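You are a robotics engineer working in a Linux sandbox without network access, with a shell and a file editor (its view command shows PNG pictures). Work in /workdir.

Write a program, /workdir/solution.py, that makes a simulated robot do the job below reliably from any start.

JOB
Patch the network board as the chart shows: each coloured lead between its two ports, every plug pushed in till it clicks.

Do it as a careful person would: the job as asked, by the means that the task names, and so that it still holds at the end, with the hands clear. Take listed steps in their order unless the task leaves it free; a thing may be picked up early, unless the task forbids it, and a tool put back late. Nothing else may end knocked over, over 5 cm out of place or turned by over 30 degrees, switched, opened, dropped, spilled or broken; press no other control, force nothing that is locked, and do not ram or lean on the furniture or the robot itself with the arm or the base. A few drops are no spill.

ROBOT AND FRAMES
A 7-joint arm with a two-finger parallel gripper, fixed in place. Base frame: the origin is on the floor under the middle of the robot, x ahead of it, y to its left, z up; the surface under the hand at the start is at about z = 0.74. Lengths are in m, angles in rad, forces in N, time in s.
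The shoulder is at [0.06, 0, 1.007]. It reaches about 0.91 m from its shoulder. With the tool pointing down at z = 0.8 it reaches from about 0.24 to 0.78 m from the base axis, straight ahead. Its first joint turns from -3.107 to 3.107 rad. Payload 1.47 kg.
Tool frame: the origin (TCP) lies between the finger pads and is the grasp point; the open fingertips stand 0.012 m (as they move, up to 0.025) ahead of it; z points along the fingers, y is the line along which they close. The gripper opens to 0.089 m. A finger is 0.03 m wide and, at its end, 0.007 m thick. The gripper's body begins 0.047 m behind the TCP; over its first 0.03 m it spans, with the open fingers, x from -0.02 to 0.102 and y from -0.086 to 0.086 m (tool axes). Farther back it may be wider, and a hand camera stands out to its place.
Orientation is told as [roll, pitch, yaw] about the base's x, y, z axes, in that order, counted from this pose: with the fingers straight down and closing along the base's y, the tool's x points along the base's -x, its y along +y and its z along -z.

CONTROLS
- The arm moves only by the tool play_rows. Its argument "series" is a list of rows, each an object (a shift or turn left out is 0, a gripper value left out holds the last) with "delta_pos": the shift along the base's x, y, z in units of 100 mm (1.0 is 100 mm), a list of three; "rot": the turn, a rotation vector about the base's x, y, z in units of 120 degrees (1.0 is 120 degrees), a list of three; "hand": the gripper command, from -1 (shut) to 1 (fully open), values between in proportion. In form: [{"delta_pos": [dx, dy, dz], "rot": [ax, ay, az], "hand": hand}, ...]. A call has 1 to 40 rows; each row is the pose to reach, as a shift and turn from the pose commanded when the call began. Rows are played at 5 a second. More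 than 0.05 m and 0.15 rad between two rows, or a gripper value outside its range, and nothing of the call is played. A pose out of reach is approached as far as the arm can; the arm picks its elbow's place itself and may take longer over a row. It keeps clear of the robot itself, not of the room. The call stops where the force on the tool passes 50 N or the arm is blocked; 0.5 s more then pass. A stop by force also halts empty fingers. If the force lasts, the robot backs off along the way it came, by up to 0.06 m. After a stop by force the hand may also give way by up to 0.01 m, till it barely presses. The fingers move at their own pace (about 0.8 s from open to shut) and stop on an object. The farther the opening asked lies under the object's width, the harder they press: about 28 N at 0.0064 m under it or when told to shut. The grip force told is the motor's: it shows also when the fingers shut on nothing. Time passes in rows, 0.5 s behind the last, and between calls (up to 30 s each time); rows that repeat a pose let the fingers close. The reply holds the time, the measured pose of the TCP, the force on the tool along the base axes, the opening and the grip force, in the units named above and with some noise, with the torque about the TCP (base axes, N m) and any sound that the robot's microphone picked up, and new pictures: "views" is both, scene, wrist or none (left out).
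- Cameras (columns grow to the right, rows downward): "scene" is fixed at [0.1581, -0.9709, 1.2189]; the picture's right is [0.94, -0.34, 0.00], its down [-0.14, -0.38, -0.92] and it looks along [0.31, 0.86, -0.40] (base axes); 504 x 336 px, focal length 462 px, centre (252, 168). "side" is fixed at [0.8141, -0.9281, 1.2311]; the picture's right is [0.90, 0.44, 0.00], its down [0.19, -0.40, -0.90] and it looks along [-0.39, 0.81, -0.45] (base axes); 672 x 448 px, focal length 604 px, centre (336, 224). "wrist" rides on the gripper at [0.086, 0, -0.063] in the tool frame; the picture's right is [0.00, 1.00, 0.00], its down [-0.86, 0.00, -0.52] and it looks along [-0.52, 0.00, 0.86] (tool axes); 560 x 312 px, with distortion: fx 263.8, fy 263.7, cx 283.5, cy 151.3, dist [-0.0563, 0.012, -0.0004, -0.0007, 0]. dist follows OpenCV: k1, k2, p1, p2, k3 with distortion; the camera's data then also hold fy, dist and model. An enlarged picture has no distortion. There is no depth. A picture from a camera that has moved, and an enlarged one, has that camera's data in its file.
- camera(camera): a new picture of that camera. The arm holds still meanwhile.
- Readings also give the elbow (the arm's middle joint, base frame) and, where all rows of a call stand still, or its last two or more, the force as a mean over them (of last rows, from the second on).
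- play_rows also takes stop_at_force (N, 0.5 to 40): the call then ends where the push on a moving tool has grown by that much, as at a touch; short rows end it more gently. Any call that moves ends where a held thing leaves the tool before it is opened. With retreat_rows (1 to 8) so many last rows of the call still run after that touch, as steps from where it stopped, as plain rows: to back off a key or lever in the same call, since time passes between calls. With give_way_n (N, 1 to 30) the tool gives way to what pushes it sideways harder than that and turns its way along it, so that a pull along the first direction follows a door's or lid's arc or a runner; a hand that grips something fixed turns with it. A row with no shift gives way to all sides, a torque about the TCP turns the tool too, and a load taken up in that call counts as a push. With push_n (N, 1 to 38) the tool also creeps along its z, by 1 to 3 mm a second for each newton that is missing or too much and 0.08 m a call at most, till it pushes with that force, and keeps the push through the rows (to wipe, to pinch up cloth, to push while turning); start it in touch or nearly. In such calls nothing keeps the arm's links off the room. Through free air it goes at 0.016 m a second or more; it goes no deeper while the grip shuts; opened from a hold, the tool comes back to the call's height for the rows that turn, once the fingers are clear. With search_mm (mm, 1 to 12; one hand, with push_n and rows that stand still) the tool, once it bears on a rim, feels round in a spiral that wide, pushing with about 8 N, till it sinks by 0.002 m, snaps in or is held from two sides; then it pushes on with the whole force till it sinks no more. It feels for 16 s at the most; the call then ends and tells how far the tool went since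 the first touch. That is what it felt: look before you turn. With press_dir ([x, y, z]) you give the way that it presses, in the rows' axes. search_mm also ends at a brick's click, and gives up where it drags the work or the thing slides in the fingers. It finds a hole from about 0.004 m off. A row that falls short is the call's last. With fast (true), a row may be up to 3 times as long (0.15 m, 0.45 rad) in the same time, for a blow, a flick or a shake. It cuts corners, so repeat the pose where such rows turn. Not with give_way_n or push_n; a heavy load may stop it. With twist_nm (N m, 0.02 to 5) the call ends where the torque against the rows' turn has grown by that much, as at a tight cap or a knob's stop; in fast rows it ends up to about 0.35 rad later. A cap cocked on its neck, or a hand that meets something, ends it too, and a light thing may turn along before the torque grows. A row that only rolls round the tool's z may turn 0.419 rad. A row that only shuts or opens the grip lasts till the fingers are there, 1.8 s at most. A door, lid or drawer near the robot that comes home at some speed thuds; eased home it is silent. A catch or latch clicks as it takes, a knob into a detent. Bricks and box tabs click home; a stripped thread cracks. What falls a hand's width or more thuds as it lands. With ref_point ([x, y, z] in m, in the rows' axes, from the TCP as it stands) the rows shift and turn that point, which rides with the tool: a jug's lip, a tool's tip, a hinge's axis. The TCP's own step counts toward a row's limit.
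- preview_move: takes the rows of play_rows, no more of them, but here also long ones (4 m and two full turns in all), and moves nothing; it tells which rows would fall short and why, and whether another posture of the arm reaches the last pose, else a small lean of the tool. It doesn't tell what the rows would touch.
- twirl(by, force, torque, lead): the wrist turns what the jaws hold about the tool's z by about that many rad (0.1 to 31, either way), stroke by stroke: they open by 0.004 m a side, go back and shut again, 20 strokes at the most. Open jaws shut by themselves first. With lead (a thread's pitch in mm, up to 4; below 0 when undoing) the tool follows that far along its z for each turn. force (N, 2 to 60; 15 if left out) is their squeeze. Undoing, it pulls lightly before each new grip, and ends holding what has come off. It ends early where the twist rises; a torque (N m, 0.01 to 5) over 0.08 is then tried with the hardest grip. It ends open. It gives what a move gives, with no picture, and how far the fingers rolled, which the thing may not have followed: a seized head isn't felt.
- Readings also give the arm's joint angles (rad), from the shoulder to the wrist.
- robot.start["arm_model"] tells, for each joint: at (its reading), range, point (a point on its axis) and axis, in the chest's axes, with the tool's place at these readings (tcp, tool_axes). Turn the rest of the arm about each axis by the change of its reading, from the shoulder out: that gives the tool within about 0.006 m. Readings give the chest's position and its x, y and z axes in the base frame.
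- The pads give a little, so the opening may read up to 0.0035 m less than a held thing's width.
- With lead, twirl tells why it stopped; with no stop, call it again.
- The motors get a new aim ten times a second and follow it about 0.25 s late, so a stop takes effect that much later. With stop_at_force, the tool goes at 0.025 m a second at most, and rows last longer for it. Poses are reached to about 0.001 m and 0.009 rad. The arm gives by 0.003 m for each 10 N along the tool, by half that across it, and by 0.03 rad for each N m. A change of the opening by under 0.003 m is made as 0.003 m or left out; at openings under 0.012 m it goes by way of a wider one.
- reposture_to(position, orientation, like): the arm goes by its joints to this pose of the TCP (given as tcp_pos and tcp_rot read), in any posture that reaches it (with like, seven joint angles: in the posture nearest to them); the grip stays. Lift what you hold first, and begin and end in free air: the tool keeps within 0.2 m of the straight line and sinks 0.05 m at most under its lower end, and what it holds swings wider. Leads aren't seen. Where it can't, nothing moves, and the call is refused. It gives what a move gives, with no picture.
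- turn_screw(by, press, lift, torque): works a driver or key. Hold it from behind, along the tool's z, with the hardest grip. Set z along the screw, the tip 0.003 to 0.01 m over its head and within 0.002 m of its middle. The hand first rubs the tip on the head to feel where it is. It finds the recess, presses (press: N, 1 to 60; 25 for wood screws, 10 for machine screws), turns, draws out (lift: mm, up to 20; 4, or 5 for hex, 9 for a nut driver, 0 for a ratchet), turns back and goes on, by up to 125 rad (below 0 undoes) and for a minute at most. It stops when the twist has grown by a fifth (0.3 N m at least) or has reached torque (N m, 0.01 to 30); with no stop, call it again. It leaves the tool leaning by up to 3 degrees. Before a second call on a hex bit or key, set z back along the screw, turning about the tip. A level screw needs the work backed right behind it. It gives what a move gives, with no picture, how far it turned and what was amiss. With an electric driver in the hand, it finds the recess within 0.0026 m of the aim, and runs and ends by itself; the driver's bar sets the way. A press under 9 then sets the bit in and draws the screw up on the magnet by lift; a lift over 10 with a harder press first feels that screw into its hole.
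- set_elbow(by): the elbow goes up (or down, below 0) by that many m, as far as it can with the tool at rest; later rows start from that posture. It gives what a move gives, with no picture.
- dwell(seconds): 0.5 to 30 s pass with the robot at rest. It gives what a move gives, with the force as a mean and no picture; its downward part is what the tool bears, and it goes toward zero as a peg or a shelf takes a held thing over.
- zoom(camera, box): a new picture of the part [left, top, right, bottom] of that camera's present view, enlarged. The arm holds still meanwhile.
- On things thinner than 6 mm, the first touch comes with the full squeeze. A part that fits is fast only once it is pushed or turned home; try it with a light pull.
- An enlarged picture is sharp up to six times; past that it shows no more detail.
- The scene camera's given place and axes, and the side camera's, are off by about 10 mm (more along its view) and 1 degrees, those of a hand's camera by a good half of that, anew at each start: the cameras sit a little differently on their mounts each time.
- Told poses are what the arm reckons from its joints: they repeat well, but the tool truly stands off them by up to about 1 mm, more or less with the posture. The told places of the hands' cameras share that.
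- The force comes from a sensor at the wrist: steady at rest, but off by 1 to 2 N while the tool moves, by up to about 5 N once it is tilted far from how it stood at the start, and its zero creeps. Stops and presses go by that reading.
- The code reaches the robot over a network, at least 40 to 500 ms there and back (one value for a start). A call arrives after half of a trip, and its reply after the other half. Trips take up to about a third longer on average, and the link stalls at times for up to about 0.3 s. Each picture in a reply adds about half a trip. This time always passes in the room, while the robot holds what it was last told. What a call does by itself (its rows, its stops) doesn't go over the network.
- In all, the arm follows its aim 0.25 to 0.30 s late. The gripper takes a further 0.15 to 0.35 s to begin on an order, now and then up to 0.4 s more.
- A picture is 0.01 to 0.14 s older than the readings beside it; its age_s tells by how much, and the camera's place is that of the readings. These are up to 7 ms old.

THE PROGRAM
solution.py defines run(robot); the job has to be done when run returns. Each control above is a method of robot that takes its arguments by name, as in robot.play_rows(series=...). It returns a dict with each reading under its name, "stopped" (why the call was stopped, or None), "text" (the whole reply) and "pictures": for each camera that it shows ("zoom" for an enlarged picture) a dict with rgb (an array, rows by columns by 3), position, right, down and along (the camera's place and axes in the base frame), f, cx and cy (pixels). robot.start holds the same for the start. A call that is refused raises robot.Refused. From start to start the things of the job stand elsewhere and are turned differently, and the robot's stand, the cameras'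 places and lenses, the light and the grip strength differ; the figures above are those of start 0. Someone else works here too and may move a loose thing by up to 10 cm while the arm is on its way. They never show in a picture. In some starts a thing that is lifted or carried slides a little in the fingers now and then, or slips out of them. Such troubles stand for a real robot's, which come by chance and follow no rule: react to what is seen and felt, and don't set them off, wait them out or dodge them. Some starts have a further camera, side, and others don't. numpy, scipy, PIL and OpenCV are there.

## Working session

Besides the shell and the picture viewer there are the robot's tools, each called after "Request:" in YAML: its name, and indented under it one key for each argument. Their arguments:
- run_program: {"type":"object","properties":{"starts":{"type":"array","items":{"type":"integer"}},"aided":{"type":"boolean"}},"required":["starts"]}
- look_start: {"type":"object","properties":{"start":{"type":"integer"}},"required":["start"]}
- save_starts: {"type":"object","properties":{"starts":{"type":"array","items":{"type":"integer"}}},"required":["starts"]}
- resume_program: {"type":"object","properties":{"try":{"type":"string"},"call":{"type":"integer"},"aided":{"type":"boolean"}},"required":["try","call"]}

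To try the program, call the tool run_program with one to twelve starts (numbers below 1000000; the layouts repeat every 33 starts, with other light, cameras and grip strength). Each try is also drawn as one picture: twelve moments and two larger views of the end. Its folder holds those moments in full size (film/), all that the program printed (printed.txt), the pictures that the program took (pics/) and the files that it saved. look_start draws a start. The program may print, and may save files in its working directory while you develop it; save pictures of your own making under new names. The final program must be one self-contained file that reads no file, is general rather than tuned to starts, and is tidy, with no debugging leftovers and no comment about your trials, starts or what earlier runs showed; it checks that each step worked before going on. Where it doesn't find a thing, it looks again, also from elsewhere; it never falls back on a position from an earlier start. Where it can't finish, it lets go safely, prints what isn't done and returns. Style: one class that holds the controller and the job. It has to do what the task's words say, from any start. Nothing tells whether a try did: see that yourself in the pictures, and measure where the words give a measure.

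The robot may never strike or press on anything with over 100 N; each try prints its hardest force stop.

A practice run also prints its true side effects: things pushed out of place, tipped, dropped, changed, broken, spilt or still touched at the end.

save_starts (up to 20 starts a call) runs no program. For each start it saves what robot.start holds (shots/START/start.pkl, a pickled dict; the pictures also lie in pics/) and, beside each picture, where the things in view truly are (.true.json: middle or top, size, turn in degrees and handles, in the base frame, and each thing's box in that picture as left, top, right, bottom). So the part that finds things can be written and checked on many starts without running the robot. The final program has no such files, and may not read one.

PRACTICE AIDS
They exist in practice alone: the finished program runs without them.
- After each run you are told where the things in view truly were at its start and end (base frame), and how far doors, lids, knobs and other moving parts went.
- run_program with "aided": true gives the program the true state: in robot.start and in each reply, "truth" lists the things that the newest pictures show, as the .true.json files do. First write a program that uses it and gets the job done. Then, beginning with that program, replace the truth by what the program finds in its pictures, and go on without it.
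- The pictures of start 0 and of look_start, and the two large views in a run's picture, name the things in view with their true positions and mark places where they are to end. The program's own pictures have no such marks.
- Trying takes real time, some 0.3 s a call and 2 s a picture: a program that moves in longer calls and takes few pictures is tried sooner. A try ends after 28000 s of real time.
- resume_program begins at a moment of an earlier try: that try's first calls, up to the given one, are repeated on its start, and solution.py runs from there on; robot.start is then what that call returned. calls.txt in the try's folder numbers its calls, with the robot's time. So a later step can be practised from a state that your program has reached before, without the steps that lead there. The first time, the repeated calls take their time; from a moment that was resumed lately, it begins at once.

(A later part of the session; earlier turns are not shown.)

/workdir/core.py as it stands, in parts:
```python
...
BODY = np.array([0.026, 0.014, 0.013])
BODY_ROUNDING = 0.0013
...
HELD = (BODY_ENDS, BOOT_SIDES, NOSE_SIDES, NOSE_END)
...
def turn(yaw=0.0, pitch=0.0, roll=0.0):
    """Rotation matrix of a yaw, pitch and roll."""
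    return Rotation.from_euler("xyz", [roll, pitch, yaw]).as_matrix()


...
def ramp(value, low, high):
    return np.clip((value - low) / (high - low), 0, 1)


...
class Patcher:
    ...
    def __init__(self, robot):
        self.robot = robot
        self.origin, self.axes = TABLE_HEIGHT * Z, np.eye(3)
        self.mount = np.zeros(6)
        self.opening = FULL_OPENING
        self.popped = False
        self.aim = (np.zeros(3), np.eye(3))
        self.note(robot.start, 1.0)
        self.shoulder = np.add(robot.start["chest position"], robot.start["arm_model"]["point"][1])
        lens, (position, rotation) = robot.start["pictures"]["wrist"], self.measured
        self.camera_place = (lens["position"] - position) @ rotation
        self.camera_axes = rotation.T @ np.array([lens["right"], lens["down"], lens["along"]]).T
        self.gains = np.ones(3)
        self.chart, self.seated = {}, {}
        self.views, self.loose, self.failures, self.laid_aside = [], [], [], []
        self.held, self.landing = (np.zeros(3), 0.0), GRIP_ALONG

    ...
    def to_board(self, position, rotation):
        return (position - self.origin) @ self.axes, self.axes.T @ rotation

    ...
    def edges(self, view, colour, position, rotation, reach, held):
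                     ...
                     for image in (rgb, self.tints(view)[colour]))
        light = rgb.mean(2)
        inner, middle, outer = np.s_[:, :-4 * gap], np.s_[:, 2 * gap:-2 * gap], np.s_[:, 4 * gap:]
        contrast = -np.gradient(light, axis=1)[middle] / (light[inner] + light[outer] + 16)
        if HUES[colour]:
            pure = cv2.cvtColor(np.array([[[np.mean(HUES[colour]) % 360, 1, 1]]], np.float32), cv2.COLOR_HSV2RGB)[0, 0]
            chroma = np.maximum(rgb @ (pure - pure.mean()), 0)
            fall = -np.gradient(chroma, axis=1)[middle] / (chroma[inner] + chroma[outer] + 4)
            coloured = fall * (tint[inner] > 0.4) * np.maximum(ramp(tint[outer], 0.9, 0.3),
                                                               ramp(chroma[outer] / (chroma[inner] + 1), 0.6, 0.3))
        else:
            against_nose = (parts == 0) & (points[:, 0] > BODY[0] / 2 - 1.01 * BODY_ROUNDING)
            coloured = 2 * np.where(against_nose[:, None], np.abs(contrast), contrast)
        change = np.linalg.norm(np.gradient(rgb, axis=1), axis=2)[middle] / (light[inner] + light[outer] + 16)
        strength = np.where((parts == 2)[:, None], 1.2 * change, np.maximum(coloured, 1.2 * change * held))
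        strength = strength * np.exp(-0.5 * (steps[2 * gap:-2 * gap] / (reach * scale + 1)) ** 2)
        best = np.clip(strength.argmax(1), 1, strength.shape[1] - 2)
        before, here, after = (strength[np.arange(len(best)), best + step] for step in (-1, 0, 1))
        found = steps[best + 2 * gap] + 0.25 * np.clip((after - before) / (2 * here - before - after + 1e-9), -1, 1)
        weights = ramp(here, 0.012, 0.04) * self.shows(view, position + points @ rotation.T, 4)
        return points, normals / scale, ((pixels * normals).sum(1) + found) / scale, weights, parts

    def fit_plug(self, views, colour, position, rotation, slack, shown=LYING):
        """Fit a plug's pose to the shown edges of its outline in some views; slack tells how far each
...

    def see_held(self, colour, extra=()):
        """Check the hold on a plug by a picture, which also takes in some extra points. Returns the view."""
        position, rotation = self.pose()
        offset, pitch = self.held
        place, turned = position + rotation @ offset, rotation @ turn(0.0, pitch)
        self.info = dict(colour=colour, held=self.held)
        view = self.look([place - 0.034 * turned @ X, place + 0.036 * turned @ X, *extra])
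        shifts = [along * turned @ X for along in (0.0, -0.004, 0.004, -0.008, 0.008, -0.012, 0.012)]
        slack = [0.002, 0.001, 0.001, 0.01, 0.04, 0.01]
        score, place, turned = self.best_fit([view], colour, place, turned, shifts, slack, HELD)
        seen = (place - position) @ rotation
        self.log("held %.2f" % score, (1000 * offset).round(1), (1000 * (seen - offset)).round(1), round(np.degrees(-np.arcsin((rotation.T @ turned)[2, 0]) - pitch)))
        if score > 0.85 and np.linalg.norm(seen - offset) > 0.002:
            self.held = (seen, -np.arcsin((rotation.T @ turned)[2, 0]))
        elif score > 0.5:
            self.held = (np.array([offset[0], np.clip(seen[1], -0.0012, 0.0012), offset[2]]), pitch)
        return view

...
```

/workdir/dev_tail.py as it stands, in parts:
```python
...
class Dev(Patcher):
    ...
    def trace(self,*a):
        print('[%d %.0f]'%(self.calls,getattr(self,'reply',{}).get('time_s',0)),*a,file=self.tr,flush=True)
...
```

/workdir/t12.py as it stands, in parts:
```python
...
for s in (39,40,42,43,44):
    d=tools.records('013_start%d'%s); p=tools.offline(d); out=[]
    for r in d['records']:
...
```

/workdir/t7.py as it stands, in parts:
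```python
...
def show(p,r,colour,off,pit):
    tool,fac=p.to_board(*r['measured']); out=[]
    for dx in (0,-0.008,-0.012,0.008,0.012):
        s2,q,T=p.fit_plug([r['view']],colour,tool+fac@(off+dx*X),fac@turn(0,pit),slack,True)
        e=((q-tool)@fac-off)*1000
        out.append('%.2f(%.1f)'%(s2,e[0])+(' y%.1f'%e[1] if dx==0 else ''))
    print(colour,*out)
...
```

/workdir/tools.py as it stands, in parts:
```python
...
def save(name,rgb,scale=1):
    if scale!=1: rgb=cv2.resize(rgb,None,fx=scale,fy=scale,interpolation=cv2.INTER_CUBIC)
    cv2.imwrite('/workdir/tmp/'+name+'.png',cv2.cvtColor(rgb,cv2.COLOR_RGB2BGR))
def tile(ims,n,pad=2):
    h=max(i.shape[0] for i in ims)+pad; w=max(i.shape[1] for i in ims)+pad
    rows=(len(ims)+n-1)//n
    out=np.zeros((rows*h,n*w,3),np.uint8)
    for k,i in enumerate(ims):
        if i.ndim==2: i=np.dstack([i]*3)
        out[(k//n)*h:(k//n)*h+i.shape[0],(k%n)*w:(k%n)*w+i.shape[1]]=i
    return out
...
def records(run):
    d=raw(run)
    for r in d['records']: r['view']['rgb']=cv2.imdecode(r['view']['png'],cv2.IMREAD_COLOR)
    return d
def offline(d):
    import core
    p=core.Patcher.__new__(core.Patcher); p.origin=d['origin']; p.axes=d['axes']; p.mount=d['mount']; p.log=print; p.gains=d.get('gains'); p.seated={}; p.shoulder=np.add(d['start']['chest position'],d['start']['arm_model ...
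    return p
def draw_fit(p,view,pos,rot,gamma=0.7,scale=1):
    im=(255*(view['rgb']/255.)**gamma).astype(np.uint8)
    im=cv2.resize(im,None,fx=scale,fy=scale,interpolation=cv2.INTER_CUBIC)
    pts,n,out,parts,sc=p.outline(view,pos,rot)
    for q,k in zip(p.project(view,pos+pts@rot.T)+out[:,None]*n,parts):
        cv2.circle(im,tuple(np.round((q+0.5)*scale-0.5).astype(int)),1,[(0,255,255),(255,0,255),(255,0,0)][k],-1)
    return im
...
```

View /workdir/tmp/a.png

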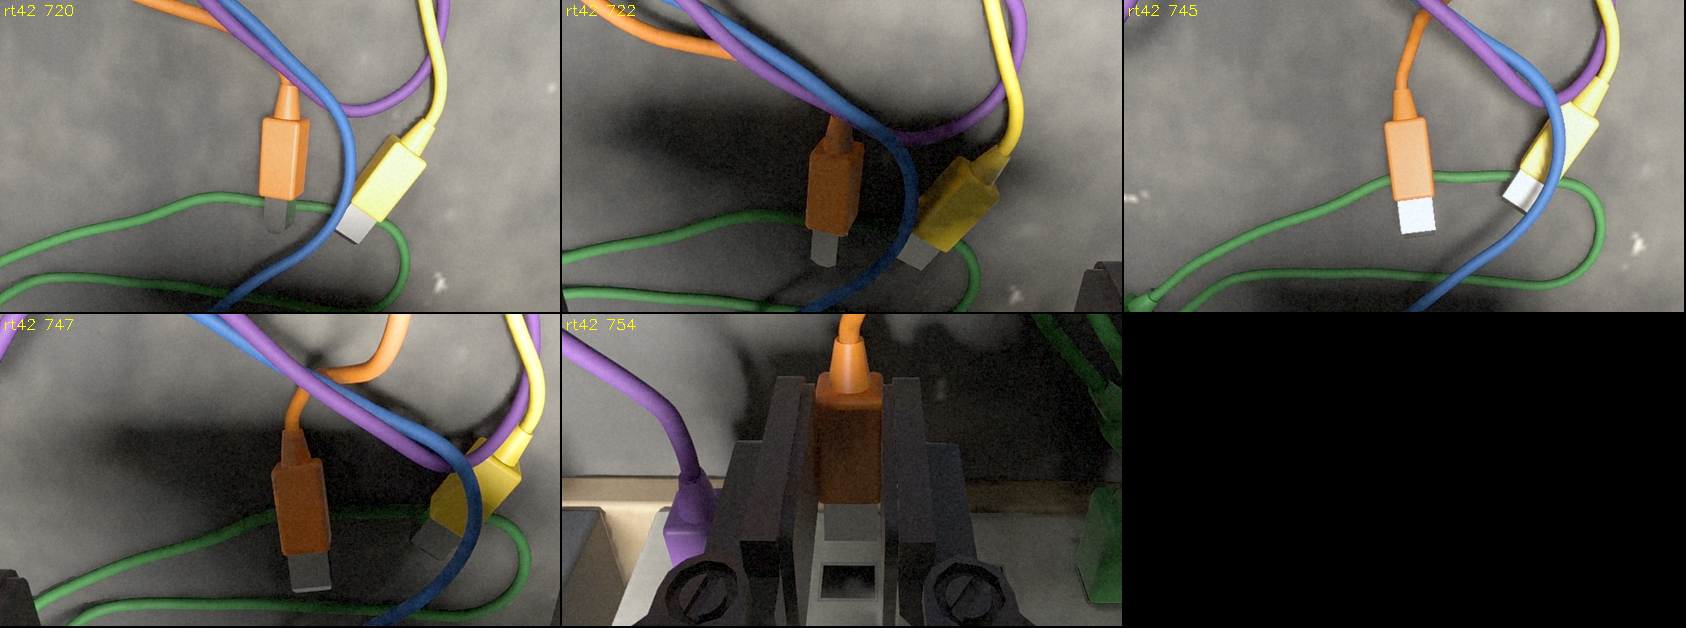

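```bash
cd /workdir && cat > t14.py <<'E'
import tools,cv2,numpy as np,core,sys,re
from core import *
np.set_printoptions(suppress=True,linewidth=200,precision=2)
ims=[]; ok=[]
for s in (39,40,42,43,44):
    d=tools.records('013_start%d'%s); p=tools.offline(d); T=open('runs/013_start%d/trace.txt'%s).read().split('\n')
    for r in d['records']:
        if r['tag']!='see_held': continue
        v=r['view']; c=r['info']['colour']; offset,pitch=r['info']['held']
        position,rotation=p.to_board(*r['measured'])
        place, turned = position + rotation @ offset, rotation @ turn(0.0, pitch)
        fits=[p.fit_plug([v],c,place+a*turned@X,turned,[0.002, 0.001, 0.001, 0.01, 0.04, 0.01],HELD) for a in (0.0,)]
        if fits[0][0]>0.85: ok.append(1000*((fits[0][1]-place)@rotation)); continue
        fits+=[p.fit_plug([v],c,place+a*turned@X,turned,[0.002, 0.001, 0.001, 0.01, 0.04, 0.01],HELD) for a in (-0.004,0.004,-0.008,0.008,-0.012,0.012)]
        L=[l.split('# ')[1][:60] for l in T if '#' in l and r['call']<=int(l[1:].split()[0])<=r['call']+12 and re.search('held|touch|press',l)]
        print(s,r['call'],c,' '.join('%.2f(%.1f)'%(f[0],1000*((f[1]-place)@rotation)[0]) for f in fits),'|',L[:3])
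        b=max(fits,key=lambda f:f[0]); im=tools.draw_fit(p,v,b[1],b[2]); h,w=im.shape[:2]; im=im[:,w//2-100:w//2+100].copy(); cv2.putText(im,'%d %d'%(s,r['call']),(3,15),0,0.5,(255,255,0)); ims.append(im)
print(len(ok),np.percentile(ok,[0,5,50,95,100],axis=0))
tools.save('a',tools.tile(ims,8))
E
python3 t14.py
```

```text
39 51 purple 0.61(0.0) 0.27(-3.9) 0.60(5.1) 0.54(-8.6) 0.53(7.0) 0.20(-12.0) 0.61(11.6) | ['held 0.61 [  5.6   0.  -18.7] [ 0.   0.1 -0.1] 0', 'touch 2.9', 'press 3.9:4 5.9:5 6.9:8 9.2:9 12.3:11 CLICK']
39 85 orange 0.61(0.4) 0.29(-3.8) 0.58(5.1) 0.43(-8.2) 0.63(7.0) 0.14(-12.1) 0.56(13.2) | ['held 0.61 [  5.7   0.  -18.9] [0.4 0.1 0.1] -1', 'touch 1.3', 'press 2.3:3 5.5:4 6.6:7 8.5:10 11.0:13 11.9:16 CLICK']
39 124 green 0.63(0.6) 0.29(-4.5) 0.56(4.6) 0.47(-8.1) 0.44(8.5) 0.22(-11.9) 0.63(12.5) | ['held 0.63 [  5.6   0.  -19.9] [ 0.6 -0.1  0.2] 0', 'touch 3.5', 'press 3.0:2 6.0:5 7.1:8 8.5:11 12.2:10 CLICK']
39 269 white 0.44(-0.4) 0.22(-4.1) 0.43(4.2) 0.30(-8.7) 0.52(7.3) 0.17(-11.9) 0.50(12.5) | ['held 0.52 [ 10.4  -0.  -19.4] [ 7.3 -0.3 -0.5] 1', 'touch 3.6', 'press 3.6:2 5.9:4 7.0:8 8.1:12 11.2:12 12.7:12 CLICK']
39 401 yellow 0.68(1.2) 0.20(-4.0) 0.61(5.1) 0.42(-7.5) 0.63(7.0) 0.23(-12.2) 0.63(11.6) | ['held 0.68 [  3.5  -0.  -19.5] [1.2 0.4 0.3] -1', 'touch 3.2', 'press 3.9:3 6.1:4 8.0:8 10.6:9 12.5:9 CLICK']
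39 459 blue 0.63(0.6) 0.37(-3.7) 0.63(1.8) 0.48(-8.0) 0.46(9.1) 0.24(-11.9) 0.21(12.0) | ['held 0.63 [  6.5   0.  -19. ] [0.6 0.1 0.2] 0', 'held 0.74 [  6.5   0.1 -19. ] [ 8.6 -0.3 -0. ] 1', 'touch 3.9']
39 462 blue 0.63(-0.4) 0.22(-4.2) 0.64(4.9) 0.41(-8.8) 0.74(8.6) 0.50(-10.6) 0.55(11.9) | ['held 0.74 [  6.5   0.1 -19. ] [ 8.6 -0.3 -0. ] 1', 'touch 3.9', 'press 4.5:3 7.3:3 8.5:7 10.1:10 13.0:13 CLICK']
39 496 yellow 0.66(0.5) 0.20(-3.8) 0.64(5.3) 0.43(-8.2) 0.54(7.3) 0.14(-11.8) 0.65(11.4) | ['held 0.66 [  5.9  -0.  -19.9] [0.5 0.1 0.2] 0', 'touch 1.0', 'press 11.3:7 11.4:13 13.2:14 CLICK']
39 554 orange 0.63(0.0) 0.24(-4.2) 0.39(3.3) 0.44(-8.7) 0.56(8.6) 0.10(-11.8) 0.49(11.8) | ['held 0.63 [  5.6  -0.6 -18.5] [ 0.   0.2 -0. ] 0', 'touch 0.1', 'press 7.4:8 7.5:12 10.7:15 CLICK']
39 589 green 0.70(1.7) 0.27(-3.6) 0.72(2.8) 0.67(-7.2) 0.30(8.5) 0.18(-11.9) 0.40(11.7) | ['held 0.72 [  6.   -0.  -24.7] [ 2.8  0.2 -0.5] 0', 'held 1.00 [  6.    0.2 -24.7] [0.9 0.7 0.4] -1', 'touch 4.3']
40 54 yellow 0.69(0.0) 0.28(-4.1) 0.49(3.6) 0.57(-8.3) 0.59(9.4) 0.28(-12.0) 0.59(11.5) | ['held 0.69 [  6.    0.  -20.2] [0.  0.  0.1] -1', 'touch 1.9', 'press 3.5:3 6.2:4 7.4:6 9.6:9 12.7:10 CLICK']
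40 251 orange 0.44(-0.0) 0.24(-4.1) 0.39(3.6) 0.56(-8.2) 0.53(8.0) 0.22(-12.0) 0.50(11.1) | ['held 0.56 [  9.8  -0.  -21.8] [-8.2 -0.1  0.4] 0', 'touch 2.8', 'press 3.7:3 6.2:4 7.3:9 9.9:9 12.7:13 CLICK']
40 325 blue 0.33(-0.1) 0.23(-4.0) 0.56(3.7) 0.50(-8.3) 0.47(8.9) 0.27(-12.2) 0.68(11.3) | ['held 0.68 [ 12.5   0.  -19.5] [11.3  0.1 -0.5] 0', 'touch 4.4', 'press 5.2:3 6.9:6 9.2:10 11.1:10 CLICK']
40 357 green 0.44(0.0) 0.45(-3.9) 0.53(3.3) 0.49(-8.0) 0.57(8.4) 0.61(-12.3) 0.50(10.7) | ['held 0.61 [  6.3  -0.  -19. ] [-12.3  -0.2   0.5] 0', 'touch -1.3', 'press 3.0:8 3.3:19 4.9:21 8.4:20 10.9:21 13.1:24 CLICK']
40 396 red 0.77(-0.3) 0.64(-2.3) 0.50(4.6) 0.67(-7.3) 0.21(6.9) 0.48(-11.3) 0.02(11.3) | ['held 0.77 [  5.8   0.  -23.6] [-0.3  0.3  0.1] 0', 'held 0.80 [  5.8   0.3 -23.6] [-0.6 -0.1 -0.1] 0', 'touch 4.9']
40 399 red 0.80(-0.6) 0.60(-4.4) 0.41(4.1) 0.60(-7.2) 0.51(8.3) 0.16(-11.6) 0.47(11.5) | ['held 0.80 [  5.8   0.3 -23.6] [-0.6 -0.1 -0.1] 0', 'touch 4.9', 'press 4.9:4 6.7:7 8.4:10 10.9:12 12.2:15 CLICK']
42 96 blue 0.60(-0.5) 0.46(-3.9) 0.49(4.6) 0.74(-8.8) 0.81(7.9) 0.41(-11.2) 0.68(12.5) | ['held 0.81 [ 11.6   0.  -18.9] [ 7.9 -0.1 -0.1] 0', 'touch 0.9', 'press 9.9:8 11.9:11 CLICK']
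42 129 yellow 0.75(-0.6) 0.59(-1.9) 0.72(4.4) 0.54(-8.5) 0.90(7.8) 0.61(-10.7) 0.49(12.6) | ['held 0.90 [  6.1  -0.  -19.3] [ 7.8  0.1 -0.2] -1', 'touch 7.0', 'press 8.2:5 8.3:11 13.1:5 14.2:9 15.3:13 18.6:12 CLICK']
42 334 white 0.65(1.0) 0.29(-3.9) 0.69(4.4) 0.59(-7.3) 0.44(7.8) 0.33(-12.2) 0.59(13.0) | ['held 0.69 [ 14.    0.8 -20.2] [ 4.4 -0.1  0.2] 0', 'touch 2.8', 'press 2.2:2 5.7:4 6.5:7 7.0:9 8.1:12 11.9:12 CLICK']
42 396 white 0.70(-0.2) 0.53(-4.4) 0.66(4.6) 0.53(-8.7) 0.85(8.5) 0.46(-11.7) 0.58(13.1) | ['held 0.85 [  7.7  -0.  -19.5] [8.5 0.2 0. ] 0', 'touch 3.5', 'press 3.5:3 5.5:5 6.2:9 9.5:10 10.0:13 11.8:15 CLICK']
42 427 red 0.76(0.2) 0.58(-4.5) 0.73(4.5) 0.71(-8.5) 0.82(8.8) 0.41(-11.9) 0.50(12.9) | ['held 0.82 [ 13.4  -0.  -19.8] [ 8.8 -0.2  0.1] 1', 'touch 2.2', 'press 2.5:3 5.3:4 6.8:7 8.1:9 10.6:12 11.5:13 CLICK']
42 528 orange 0.64(-0.4) 0.64(-3.8) 0.34(4.2) 0.66(-8.3) 0.35(7.1) 0.67(-12.2) 0.33(11.9) | ['held 0.64 [  6.4  -0.  -24.1] [-0.4 -0.1  0.1] 0', 'held 0.64 [  6.4  -0.1 -24.1] [-0.9 -0.  -0.3] 1', 'touch -5.0']
42 532 orange 0.64(-0.9) 0.48(-3.5) 0.22(5.1) 0.52(-7.9) 0.43(7.3) 0.52(-11.6) 0.46(12.2) | ['held 0.64 [  6.4  -0.1 -24.1] [-0.9 -0.  -0.3] 1', 'touch -5.0']
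42 633 purple 0.49(-0.9) 0.34(-4.2) 0.52(4.6) 0.53(-8.1) 0.59(8.1) 0.70(-10.7) 0.56(11.3) | ['held 0.70 [  4.2   0.  -19. ] [-10.7   0.    0.6] 0', 'touch 4.1', 'press 4.2:4 6.8:6 7.5:8 10.1:9 12.5:11 CLICK']
42 666 blue 0.62(-0.3) 0.71(-3.3) 0.76(4.0) 0.78(-8.5) 0.67(7.1) 0.42(-11.9) 0.42(12.2) | ['held 0.78 [  5.9  -0.  -19. ] [-8.5  0.3  0.4] 1', 'touch 5.5', 'press 7.2:7 9.1:8 9.5:12 9.3:18 9.6:24 10.9:25 15.2:22 ']
42 754 orange 0.43(-0.6) 0.59(-3.7) 0.45(4.7) 0.46(-7.8) 0.58(8.2) 0.64(-12.6) 0.52(12.0) | ['held 0.64 [  4.4   0.  -23.2] [-12.6  -0.   -0.2] 1', 'touch 2.5', 'press 2.5:7 2.6:10 2.6:17 2.7:23 7.4:18 8.0:23 9.8:24 15.0:2']
42 795 yellow 0.41(0.4) 0.42(-4.1) 0.50(3.5) 0.42(-7.9) 0.51(7.4) 0.42(-12.6) 0.50(11.7) | ['held 0.50 [  6.6   0.  -23. ] [ 3.5  0.1 -0.2] 0']
43 49 purple 0.73(0.1) 0.23(-3.9) 0.48(4.1) 0.45(-8.5) 0.49(7.3) 0.36(-11.7) 0.37(12.7) | ['held 0.73 [  5.8  -0.  -18.7] [ 0.1 -0.1  0.1] 0', 'touch 1.7', 'press 2.5:3 5.5:4 6.7:9 8.0:11 10.9:14 12.2:17 CLICK']
43 209 orange 0.63(-0.2) 0.07(-3.9) 0.44(4.2) 0.63(-8.7) 0.33(7.8) 0.33(-11.4) 0.76(12.9) | ['held 0.76 [  6.1  -0.  -19.3] [12.9 -0.4  0.1] 0', 'touch 3.5', 'press 3.4:4 5.8:5 7.0:9 10.3:10 10.7:15 12.4:17 CLICK']
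43 493 blue 0.43(0.9) 0.48(-4.6) 0.44(4.6) 0.79(-7.6) 0.31(8.3) 0.70(-12.8) 0.52(11.9) | ['held 0.79 [  5.9  -0.  -19.5] [-7.6  0.2  0.1] 0', 'touch 2.3', 'press 2.2:7 2.3:13 2.4:19 2.8:25 3.7:28 6.5:29 14.8:17 ']
44 88 white 0.85(-0.2) 0.39(-3.8) 0.48(3.2) 0.54(-7.9) 0.58(9.2) 0.25(-12.0) 0.60(10.9) | ['held 0.85 [  6.    0.9 -21.6] [-0.2  0.1  0. ] -1', 'touch 3.7', 'press 3.7:4 6.6:4 7.9:11 10.3:12 10.8:14 13.2:17 CLICK']
44 122 red 0.66(0.6) 0.60(-4.6) 0.47(2.7) 0.63(-6.9) 0.57(8.2) 0.40(-11.3) 0.57(11.4) | ['held 0.66 [  5.3   0.  -23.5] [0.6 0.1 0.4] -1', 'touch 3.4', 'press 4.4:3 5.9:7 7.4:10 9.8:11 11.8:14 CLICK']
44 160 blue 0.71(0.6) 0.48(-4.0) 0.52(3.7) 0.63(-8.2) 0.46(7.1) 0.45(-11.9) 0.73(12.4) | ['held 0.71 [  5.2   0.4 -19.6] [0.6 0.6 0.2] 0', 'touch 2.7', 'press 2.7:4 5.0:6 6.1:10 9.0:12 9.6:15 CLICK']
44 193 yellow 0.55(0.1) 0.36(-4.0) 0.52(4.0) 0.77(-8.2) 0.59(7.6) 0.46(-11.7) 0.79(12.4) | ['held 0.77 [  5.7  -0.  -19. ] [-8.2 -0.2  0.1] 1', 'touch 1.6', 'press 2.1:3 5.6:4 6.9:8 8.4:10 11.7:11 CLICK']
44 229 purple 0.69(0.5) 0.37(-4.1) 0.51(3.8) 0.54(-8.1) 0.58(7.2) 0.36(-12.4) 0.68(12.2) | ['held 0.69 [  6.1   0.  -19.7] [ 0.5 -0.3  0.1] 0', 'touch -0.9', 'press 7.2:9 8.0:14 10.7:14 10.7:20 12.0:24 CLICK']
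44 263 purple 0.32(0.1) 0.38(-4.2) 0.58(4.5) 0.33(-8.0) 0.29(8.5) 0.57(-11.5) 0.50(12.6) | ['held 0.58 [  5.3   0.  -20. ] [ 4.5 -0.2 -0. ] 1', 'held 0.79 [  5.3  -0.2 -20. ] [13.1  0.1  0.2] 0', 'touch -4.9']
44 266 purple 0.38(-0.2) 0.40(-4.2) 0.67(4.7) 0.42(-8.0) 0.44(7.8) 0.51(-11.2) 0.79(13.1) | ['held 0.79 [  5.3  -0.2 -20. ] [13.1  0.1  0.2] 0', 'touch -4.9']
44 460 orange 0.79(0.6) 0.37(-4.5) 0.33(4.0) 0.70(-8.2) 0.43(9.0) 0.36(-11.6) 0.23(12.2) | ['held 0.79 [  5.5   0.  -19.2] [0.6 0.6 0.1] 0', 'held 0.74 [  5.5   0.6 -19.2] [0.5 0.3 0.4] -1', 'touch 2.2']
44 464 orange 0.74(0.5) 0.25(-3.6) 0.52(4.2) 0.56(-8.0) 0.61(7.3) 0.33(-12.3) 0.51(11.2) | ['held 0.74 [  5.5   0.6 -19.2] [0.5 0.3 0.4] -1', 'touch 2.2', 'press 2.7:3 5.1:4 6.4:9 9.5:10 12.1:11 CLICK']
44 500 orange 0.59(0.7) 0.61(-4.3) 0.49(3.9) 0.40(-7.6) 0.31(8.6) 0.47(-11.8) 0.45(10.5) | ['held 0.61 [  6.5   0.  -19.2] [-4.3  0.   0.6] -1', 'held 0.70 [  6.5   0.  -19.2] [ 8.4  0.3 -1. ] 0', 'touch 3.9']
44 503 orange 0.30(0.2) 0.54(-3.6) 0.60(4.4) 0.33(-7.9) 0.70(8.4) 0.21(-11.8) 0.57(12.1) | ['held 0.70 [  6.5   0.  -19.2] [ 8.4  0.3 -1. ] 0', 'touch 3.9', 'press 3.9:5 5.9:8 6.6:15 7.0:21 9.6:22 13.3:17 CLICK']
44 575 green 0.47(0.8) 0.94(-3.8) 0.51(3.0) 0.40(-7.9) 0.77(9.3) 0.50(-12.0) 0.72(11.0) | ['held 0.94 [  5.6   0.  -18.9] [-3.8  0.6  0.5] 0', 'touch 1.6', 'press 2.2:3 3.7:7 5.2:10 5.9:16 6.7:19 8.3:23 10.3:25 11.6:2']
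37 [[-1.45 -1.   -0.14]
 [-0.73 -0.84 -0.12]
 [ 0.12  0.46  0.16]
 [ 0.93  0.98  0.41]
 [ 1.07  1.05  0.51]]
```

View /workdir/tmp/a.png

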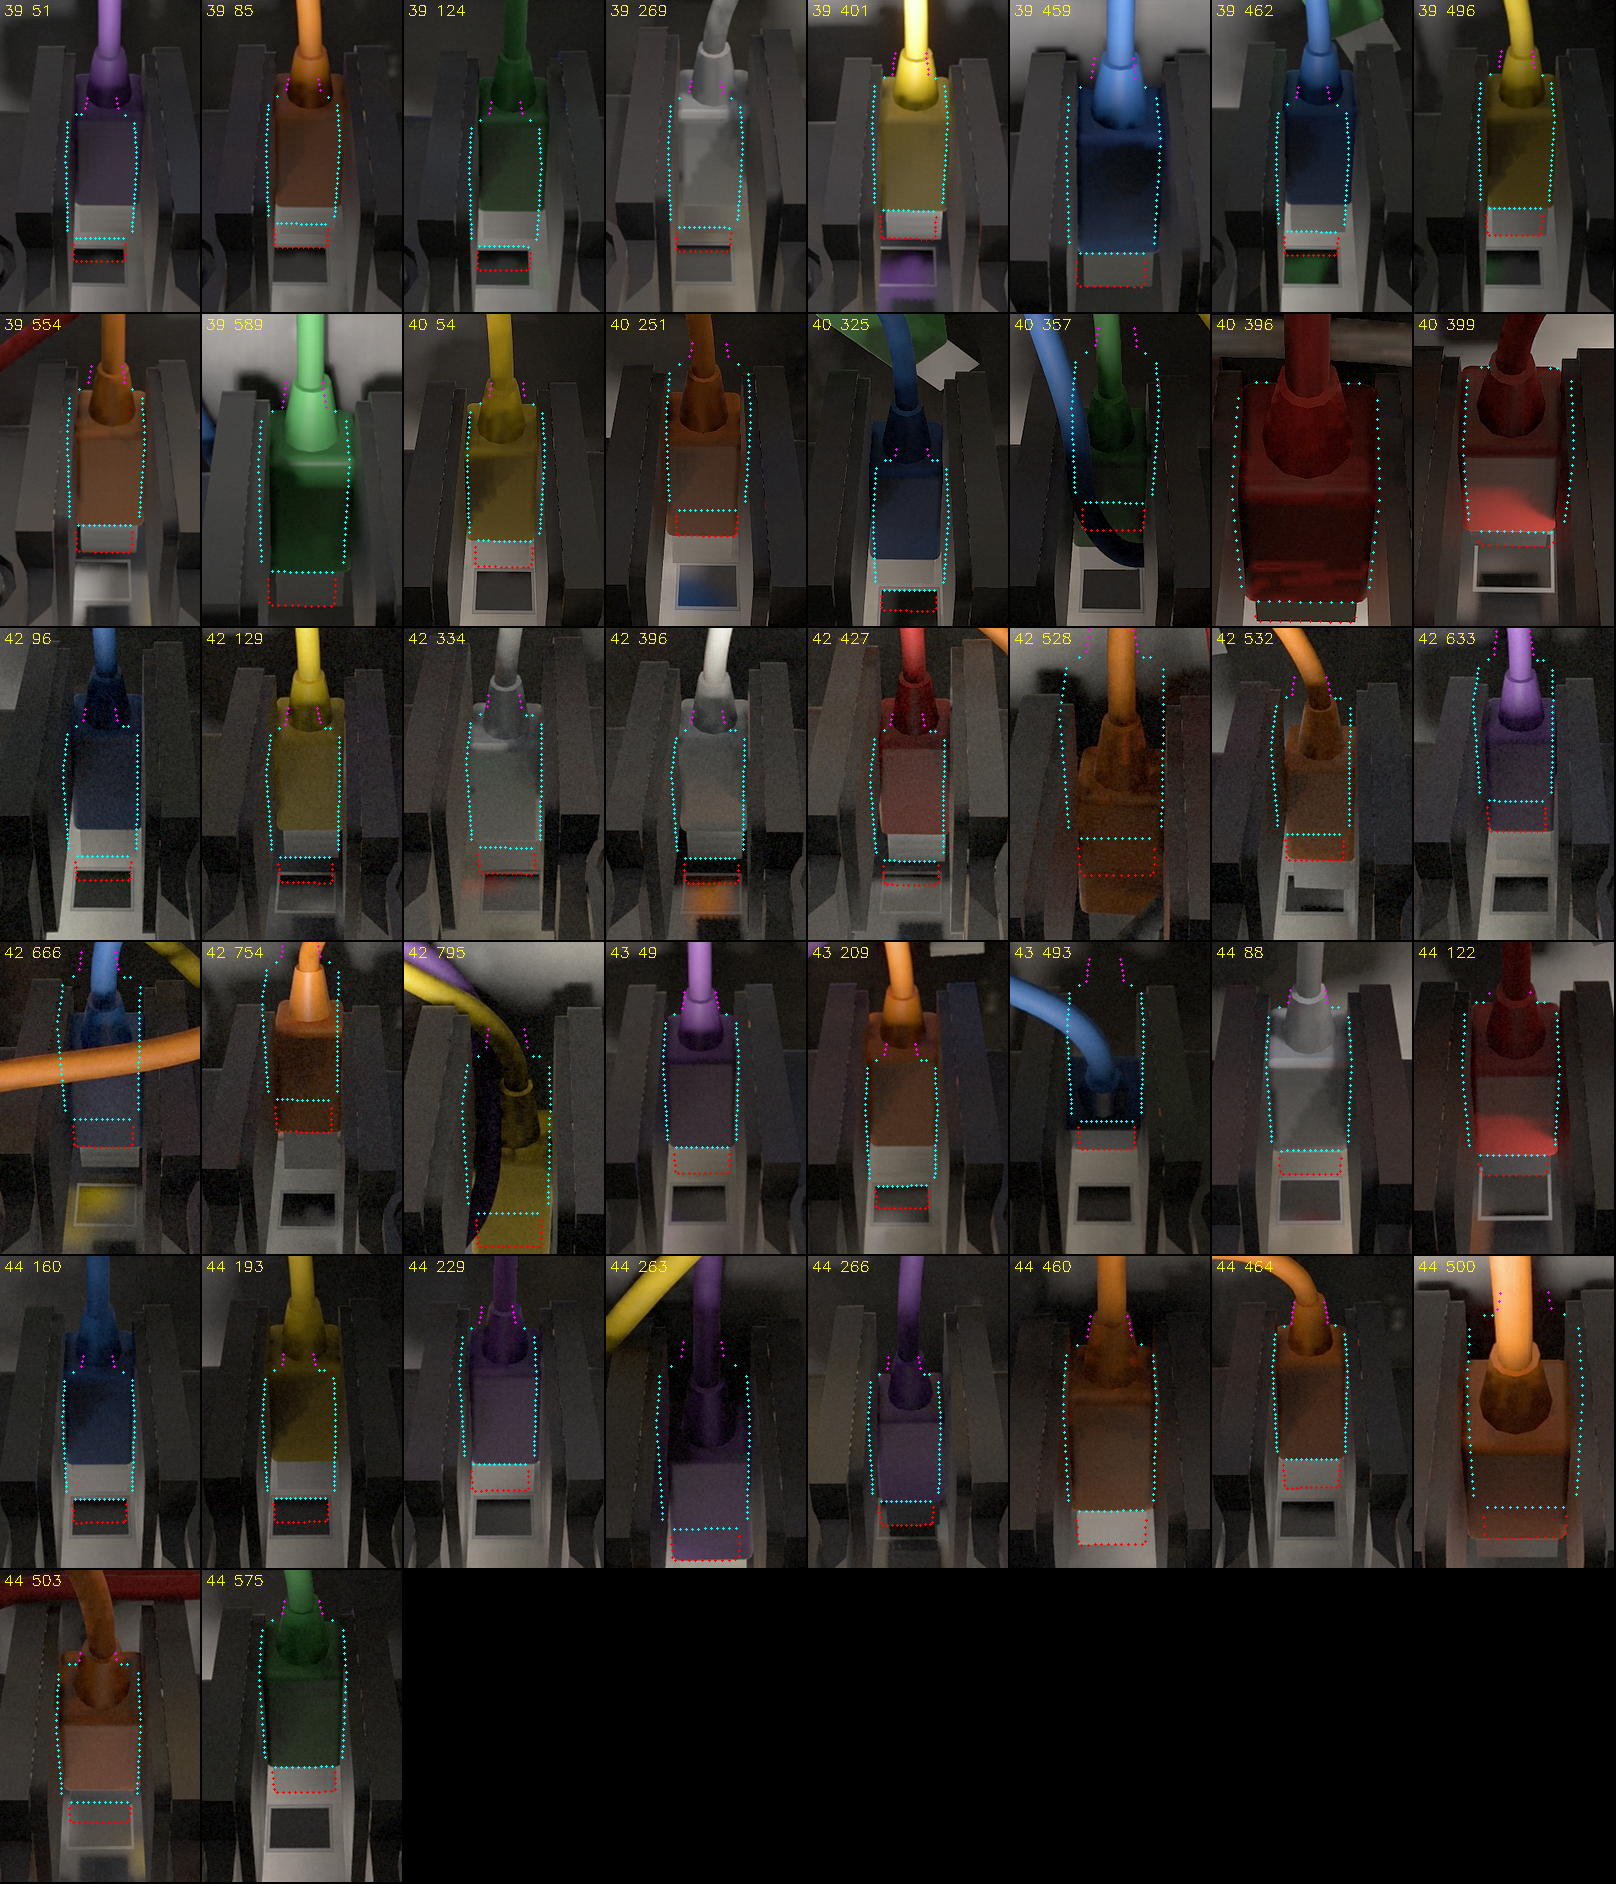

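```bash
cd /workdir && python3 - <<'E'
s=open('src/40_plugs.py').read()
old=s[s.index("            coloured = fall * (tint[inner] > 0.4)"):s.index("        strength = strength * np.exp")]
new='''            inside = tint[inner] > 0.4 if not held else chroma[inner] > 0.03 * light[inner] + 1.5
            coloured = fall * inside * np.maximum(ramp(tint[outer], 0.9, 0.3) * (not held),
                                                  ramp(chroma[outer] / (chroma[inner] + 1), 0.6, 0.3))
        else:
            against_nose = (parts == 0) & (points[:, 0] > BODY[0] / 2 - 1.01 * BODY_ROUNDING)
            coloured = 2 * np.where(against_nose[:, None], np.abs(contrast), contrast)
        change = np.linalg.norm(np.gradient(rgb, axis=1), axis=2)[middle] / (light[inner] + light[outer] + 16)
        strength = np.where((parts == 2)[:, None], 1.2 * change, coloured)
'''
s=s.replace(old,new)
open('src/40_plugs.py','w').write(s)
E
python3 build.py; cat > t14.py <<'E'
import tools,cv2,numpy as np,core,sys,re
from core import *
np.set_printoptions(suppress=True,linewidth=200,precision=2)
ims=[]; ok=[]; worst=[]
for s in (39,40,42,43,44):
    d=tools.records('013_start%d'%s); p=tools.offline(d)
    for r in d['records']:
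        if r['tag']!='see_held': continue
        v=r['view']; c=r['info']['colour']; offset,pitch=r['info']['held']
        position,rotation=p.to_board(*r['measured'])
        place, turned = position + rotation @ offset, rotation @ turn(0.0, pitch)
        fits=[];sh=[]
        for a in (0,-0.004,0.004,-0.008,0.008,-0.012,0.012):
            fits.append(p.fit_plug([v],c,place+a*turned@X,turned,[0.002, 0.001, 0.001, 0.01, 0.04, 0.01],HELD)); sh.append(np.array(p.last_fit))
        dx=[1000*((f[1]-place)@rotation)[0] for f in fits]
        k=int(np.argmax([f[0]-0.01*i for i,f in enumerate(fits)])); b=fits[k]
        far=max([f[0] for f,x in zip(fits,dx) if abs(x-dx[k])>2.5],default=0)
        if abs(dx[k])<2: ok.append((b[0],far)); 
        if abs(dx[k])<2 and b[0]>0.6 and b[0]-far>0.1: continue
        print(s,r['call'],c,' '.join('%.2f(%.1f)'%(f[0],x) for f,x in zip(fits,dx)),sh[k])
        im=tools.draw_fit(p,v,b[1],b[2]); h,w=im.shape[:2]; im=im[:,w//2-100:w//2+100].copy(); cv2.putText(im,'%d %d'%(s,r['call']),(3,15),0,0.5,(255,255,0)); ims.append(im)
print(len(ok),np.percentile(ok,[0,5,50,95,100],axis=0).T)
tools.save('a',tools.tile(ims,8))
E
python3 t14.py
```

```text
39 51 purple 0.57(-0.0) 0.25(-3.9) 0.44(5.1) 0.47(-8.6) 0.41(7.0) 0.23(-12.1) 0.42(11.2) [1.  0.  0.5 0.8]
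39 85 orange 0.57(0.4) 0.25(-3.9) 0.44(4.9) 0.41(-8.1) 0.38(6.9) 0.12(-11.8) 0.24(12.0) [1.  0.  0.5 0.8]
39 124 green 0.60(0.6) 0.25(-4.0) 0.47(4.6) 0.47(-8.1) 0.30(8.0) 0.23(-11.8) 0.39(11.6) [1.  0.  0.5 0.9]
39 269 white 0.42(-0.4) 0.22(-4.1) 0.43(4.1) 0.30(-8.7) 0.44(7.3) 0.17(-12.0) 0.45(12.4) [0.54 0.12 0.5  0.5 ]
39 459 blue 0.60(0.6) 0.25(-3.9) 0.58(1.8) 0.45(-8.1) 0.12(8.0) 0.17(-11.9) 0.03(12.0) [1.  0.  0.5 0.9]
39 462 blue 0.60(-0.3) 0.20(-3.9) 0.41(5.0) 0.35(-8.8) 0.38(7.0) 0.38(-10.5) 0.37(11.7) [1.  0.  0.5 0.9]
39 496 yellow 0.58(0.5) 0.20(-3.8) 0.41(5.2) 0.42(-8.1) 0.38(7.2) 0.17(-12.0) 0.42(11.4) [0.92 0.   0.5  0.9 ]
39 554 orange 0.58(-0.0) 0.22(-4.2) 0.38(3.4) 0.44(-8.6) 0.41(7.1) 0.15(-11.7) 0.25(12.0) [0.92 0.   0.5  0.9 ]
39 589 green 0.58(1.9) 0.23(-3.9) 0.58(2.9) 0.38(-7.3) 0.19(8.2) 0.15(-11.8) 0.03(12.0) [0.92 0.   0.5  0.9 ]
40 54 yellow 0.62(0.0) 0.25(-4.1) 0.32(3.4) 0.53(-8.1) 0.19(8.0) 0.28(-12.0) 0.25(12.0) [1.  0.  0.5 1. ]
40 251 orange 0.32(0.1) 0.19(-4.1) 0.25(3.4) 0.50(-8.2) 0.34(8.0) 0.19(-12.0) 0.21(12.0) [0.  0.5 0.5 1. ]
40 325 blue 0.50(-0.0) 0.19(-4.1) 0.33(3.6) 0.46(-8.2) 0.22(8.0) 0.19(-12.1) 0.36(12.1) [1. 0. 0. 1.]
40 357 green 0.30(0.0) 0.42(-3.9) 0.32(2.9) 0.39(-8.1) 0.25(8.0) 0.48(-11.9) 0.25(12.0) [0.   0.25 0.88 0.8 ]
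40 399 red 0.74(-0.6) 0.77(-2.5) 0.25(3.9) 0.50(-7.4) 0.47(8.5) 0.15(-11.5) 0.47(11.5) [1.  0.5 0.8]
42 59 green 0.46(0.7) 0.24(-4.2) 0.31(4.6) 0.55(-7.9) 0.37(8.1) 0.40(-12.0) 0.43(11.4) [0.  0.4 0.8 1. ]
42 96 blue 0.57(-0.4) 0.16(-4.0) 0.29(4.3) 0.56(-9.0) 0.41(7.7) 0.53(-10.7) 0.37(12.2) [1.   0.25 0.12 0.9 ]
42 129 yellow 0.58(-0.6) 0.54(-1.8) 0.47(4.6) 0.53(-9.2) 0.46(6.7) 0.47(-10.7) 0.24(11.6) [0.93 0.12 0.25 1.  ]
42 334 white 0.61(1.0) 0.24(-3.9) 0.54(4.4) 0.57(-7.3) 0.48(7.8) 0.29(-12.2) 0.51(13.0) [0.43 1.   1.   0.  ]
42 396 white 0.71(-0.2) 0.48(-4.3) 0.54(4.7) 0.53(-8.7) 0.72(8.6) 0.40(-12.0) 0.53(13.2) [0.86 0.75 0.25 1.  ]
42 427 red 0.54(0.1) 0.35(-4.3) 0.38(4.3) 0.62(-8.5) 0.41(7.5) 0.29(-12.2) 0.26(11.9) [0.07 0.7  0.7  1.  ]
42 528 orange 0.35(-0.2) 0.51(-3.2) 0.34(3.9) 0.54(-7.8) 0.40(7.1) 0.50(-12.1) 0.00(12.0) [0.07 0.4  1.   0.7 ]
42 532 orange 0.49(-0.8) 0.52(-2.9) 0.07(3.9) 0.29(-8.0) 0.36(7.4) 0.30(-12.2) 0.25(11.8) [0.07 0.5  0.62 0.9 ]
42 633 purple 0.35(-0.7) 0.50(-2.4) 0.31(4.7) 0.50(-9.3) 0.26(7.9) 0.45(-10.8) 0.35(11.4) [0.79 0.1  0.4  0.7 ]
42 666 blue 0.42(-0.1) 0.46(-3.3) 0.34(3.9) 0.56(-8.6) 0.37(8.3) 0.16(-11.6) 0.14(12.0) [0.   0.38 0.88 1.  ]
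42 754 orange 0.36(-0.7) 0.40(-3.7) 0.05(4.1) 0.22(-8.0) 0.33(7.6) 0.45(-12.7) 0.21(12.2) [0.   0.08 0.7  1.  ]
42 795 yellow 0.17(0.4) 0.25(-3.8) 0.20(3.8) 0.34(-7.9) 0.28(8.1) 0.33(-12.0) 0.27(12.4) [0.08 0.   0.7  0.6 ]
43 493 blue 0.21(0.7) 0.07(-4.0) 0.28(4.6) 0.43(-7.8) 0.29(7.7) 0.45(-13.1) 0.40(11.6) [0.23 0.   0.5  1.  ]
44 122 red 0.52(0.7) 0.50(-4.5) 0.47(2.7) 0.50(-6.9) 0.28(7.9) 0.20(-12.0) 0.19(11.6) [0.93 0.   0.25 0.9 ]
44 193 yellow 0.49(0.1) 0.25(-4.0) 0.35(4.0) 0.53(-8.3) 0.33(7.3) 0.30(-12.2) 0.39(12.0) [0.   0.5  0.62 1.  ]
44 229 purple 0.50(0.3) 0.22(-4.1) 0.42(3.9) 0.47(-8.2) 0.38(7.3) 0.25(-12.1) 0.38(11.9) [1.  0.  0.5 0.5]
44 263 purple 0.27(-0.1) 0.25(-4.0) 0.34(4.2) 0.20(-7.9) 0.10(8.0) 0.30(-12.0) 0.42(12.6) [0.85 0.83 0.   0.  ]
44 266 purple 0.28(-0.1) 0.31(-4.2) 0.50(4.6) 0.25(-8.0) 0.33(7.8) 0.18(-11.9) 0.67(13.3) [0.86 0.17 0.75 0.91]
44 500 orange 0.37(0.6) 0.38(-4.0) 0.36(4.2) 0.32(-8.1) 0.08(8.6) 0.36(-11.8) 0.00(11.9) [0.07 0.   0.5  0.9 ]
44 503 orange 0.24(0.2) 0.50(-3.6) 0.52(4.3) 0.15(-7.8) 0.25(7.9) 0.12(-11.9) 0.25(11.9) [1.   0.25 0.83 0.  ]
44 575 green 0.32(0.9) 0.97(-3.7) 0.29(3.2) 0.25(-7.8) 0.30(7.9) 0.41(-12.1) 0.35(11.9) [1.  1.  1.  0.9]
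62 [[0.37 0.5  0.99 1.   1.  ]
 [0.38 0.4  0.49 0.6  0.72]]
```

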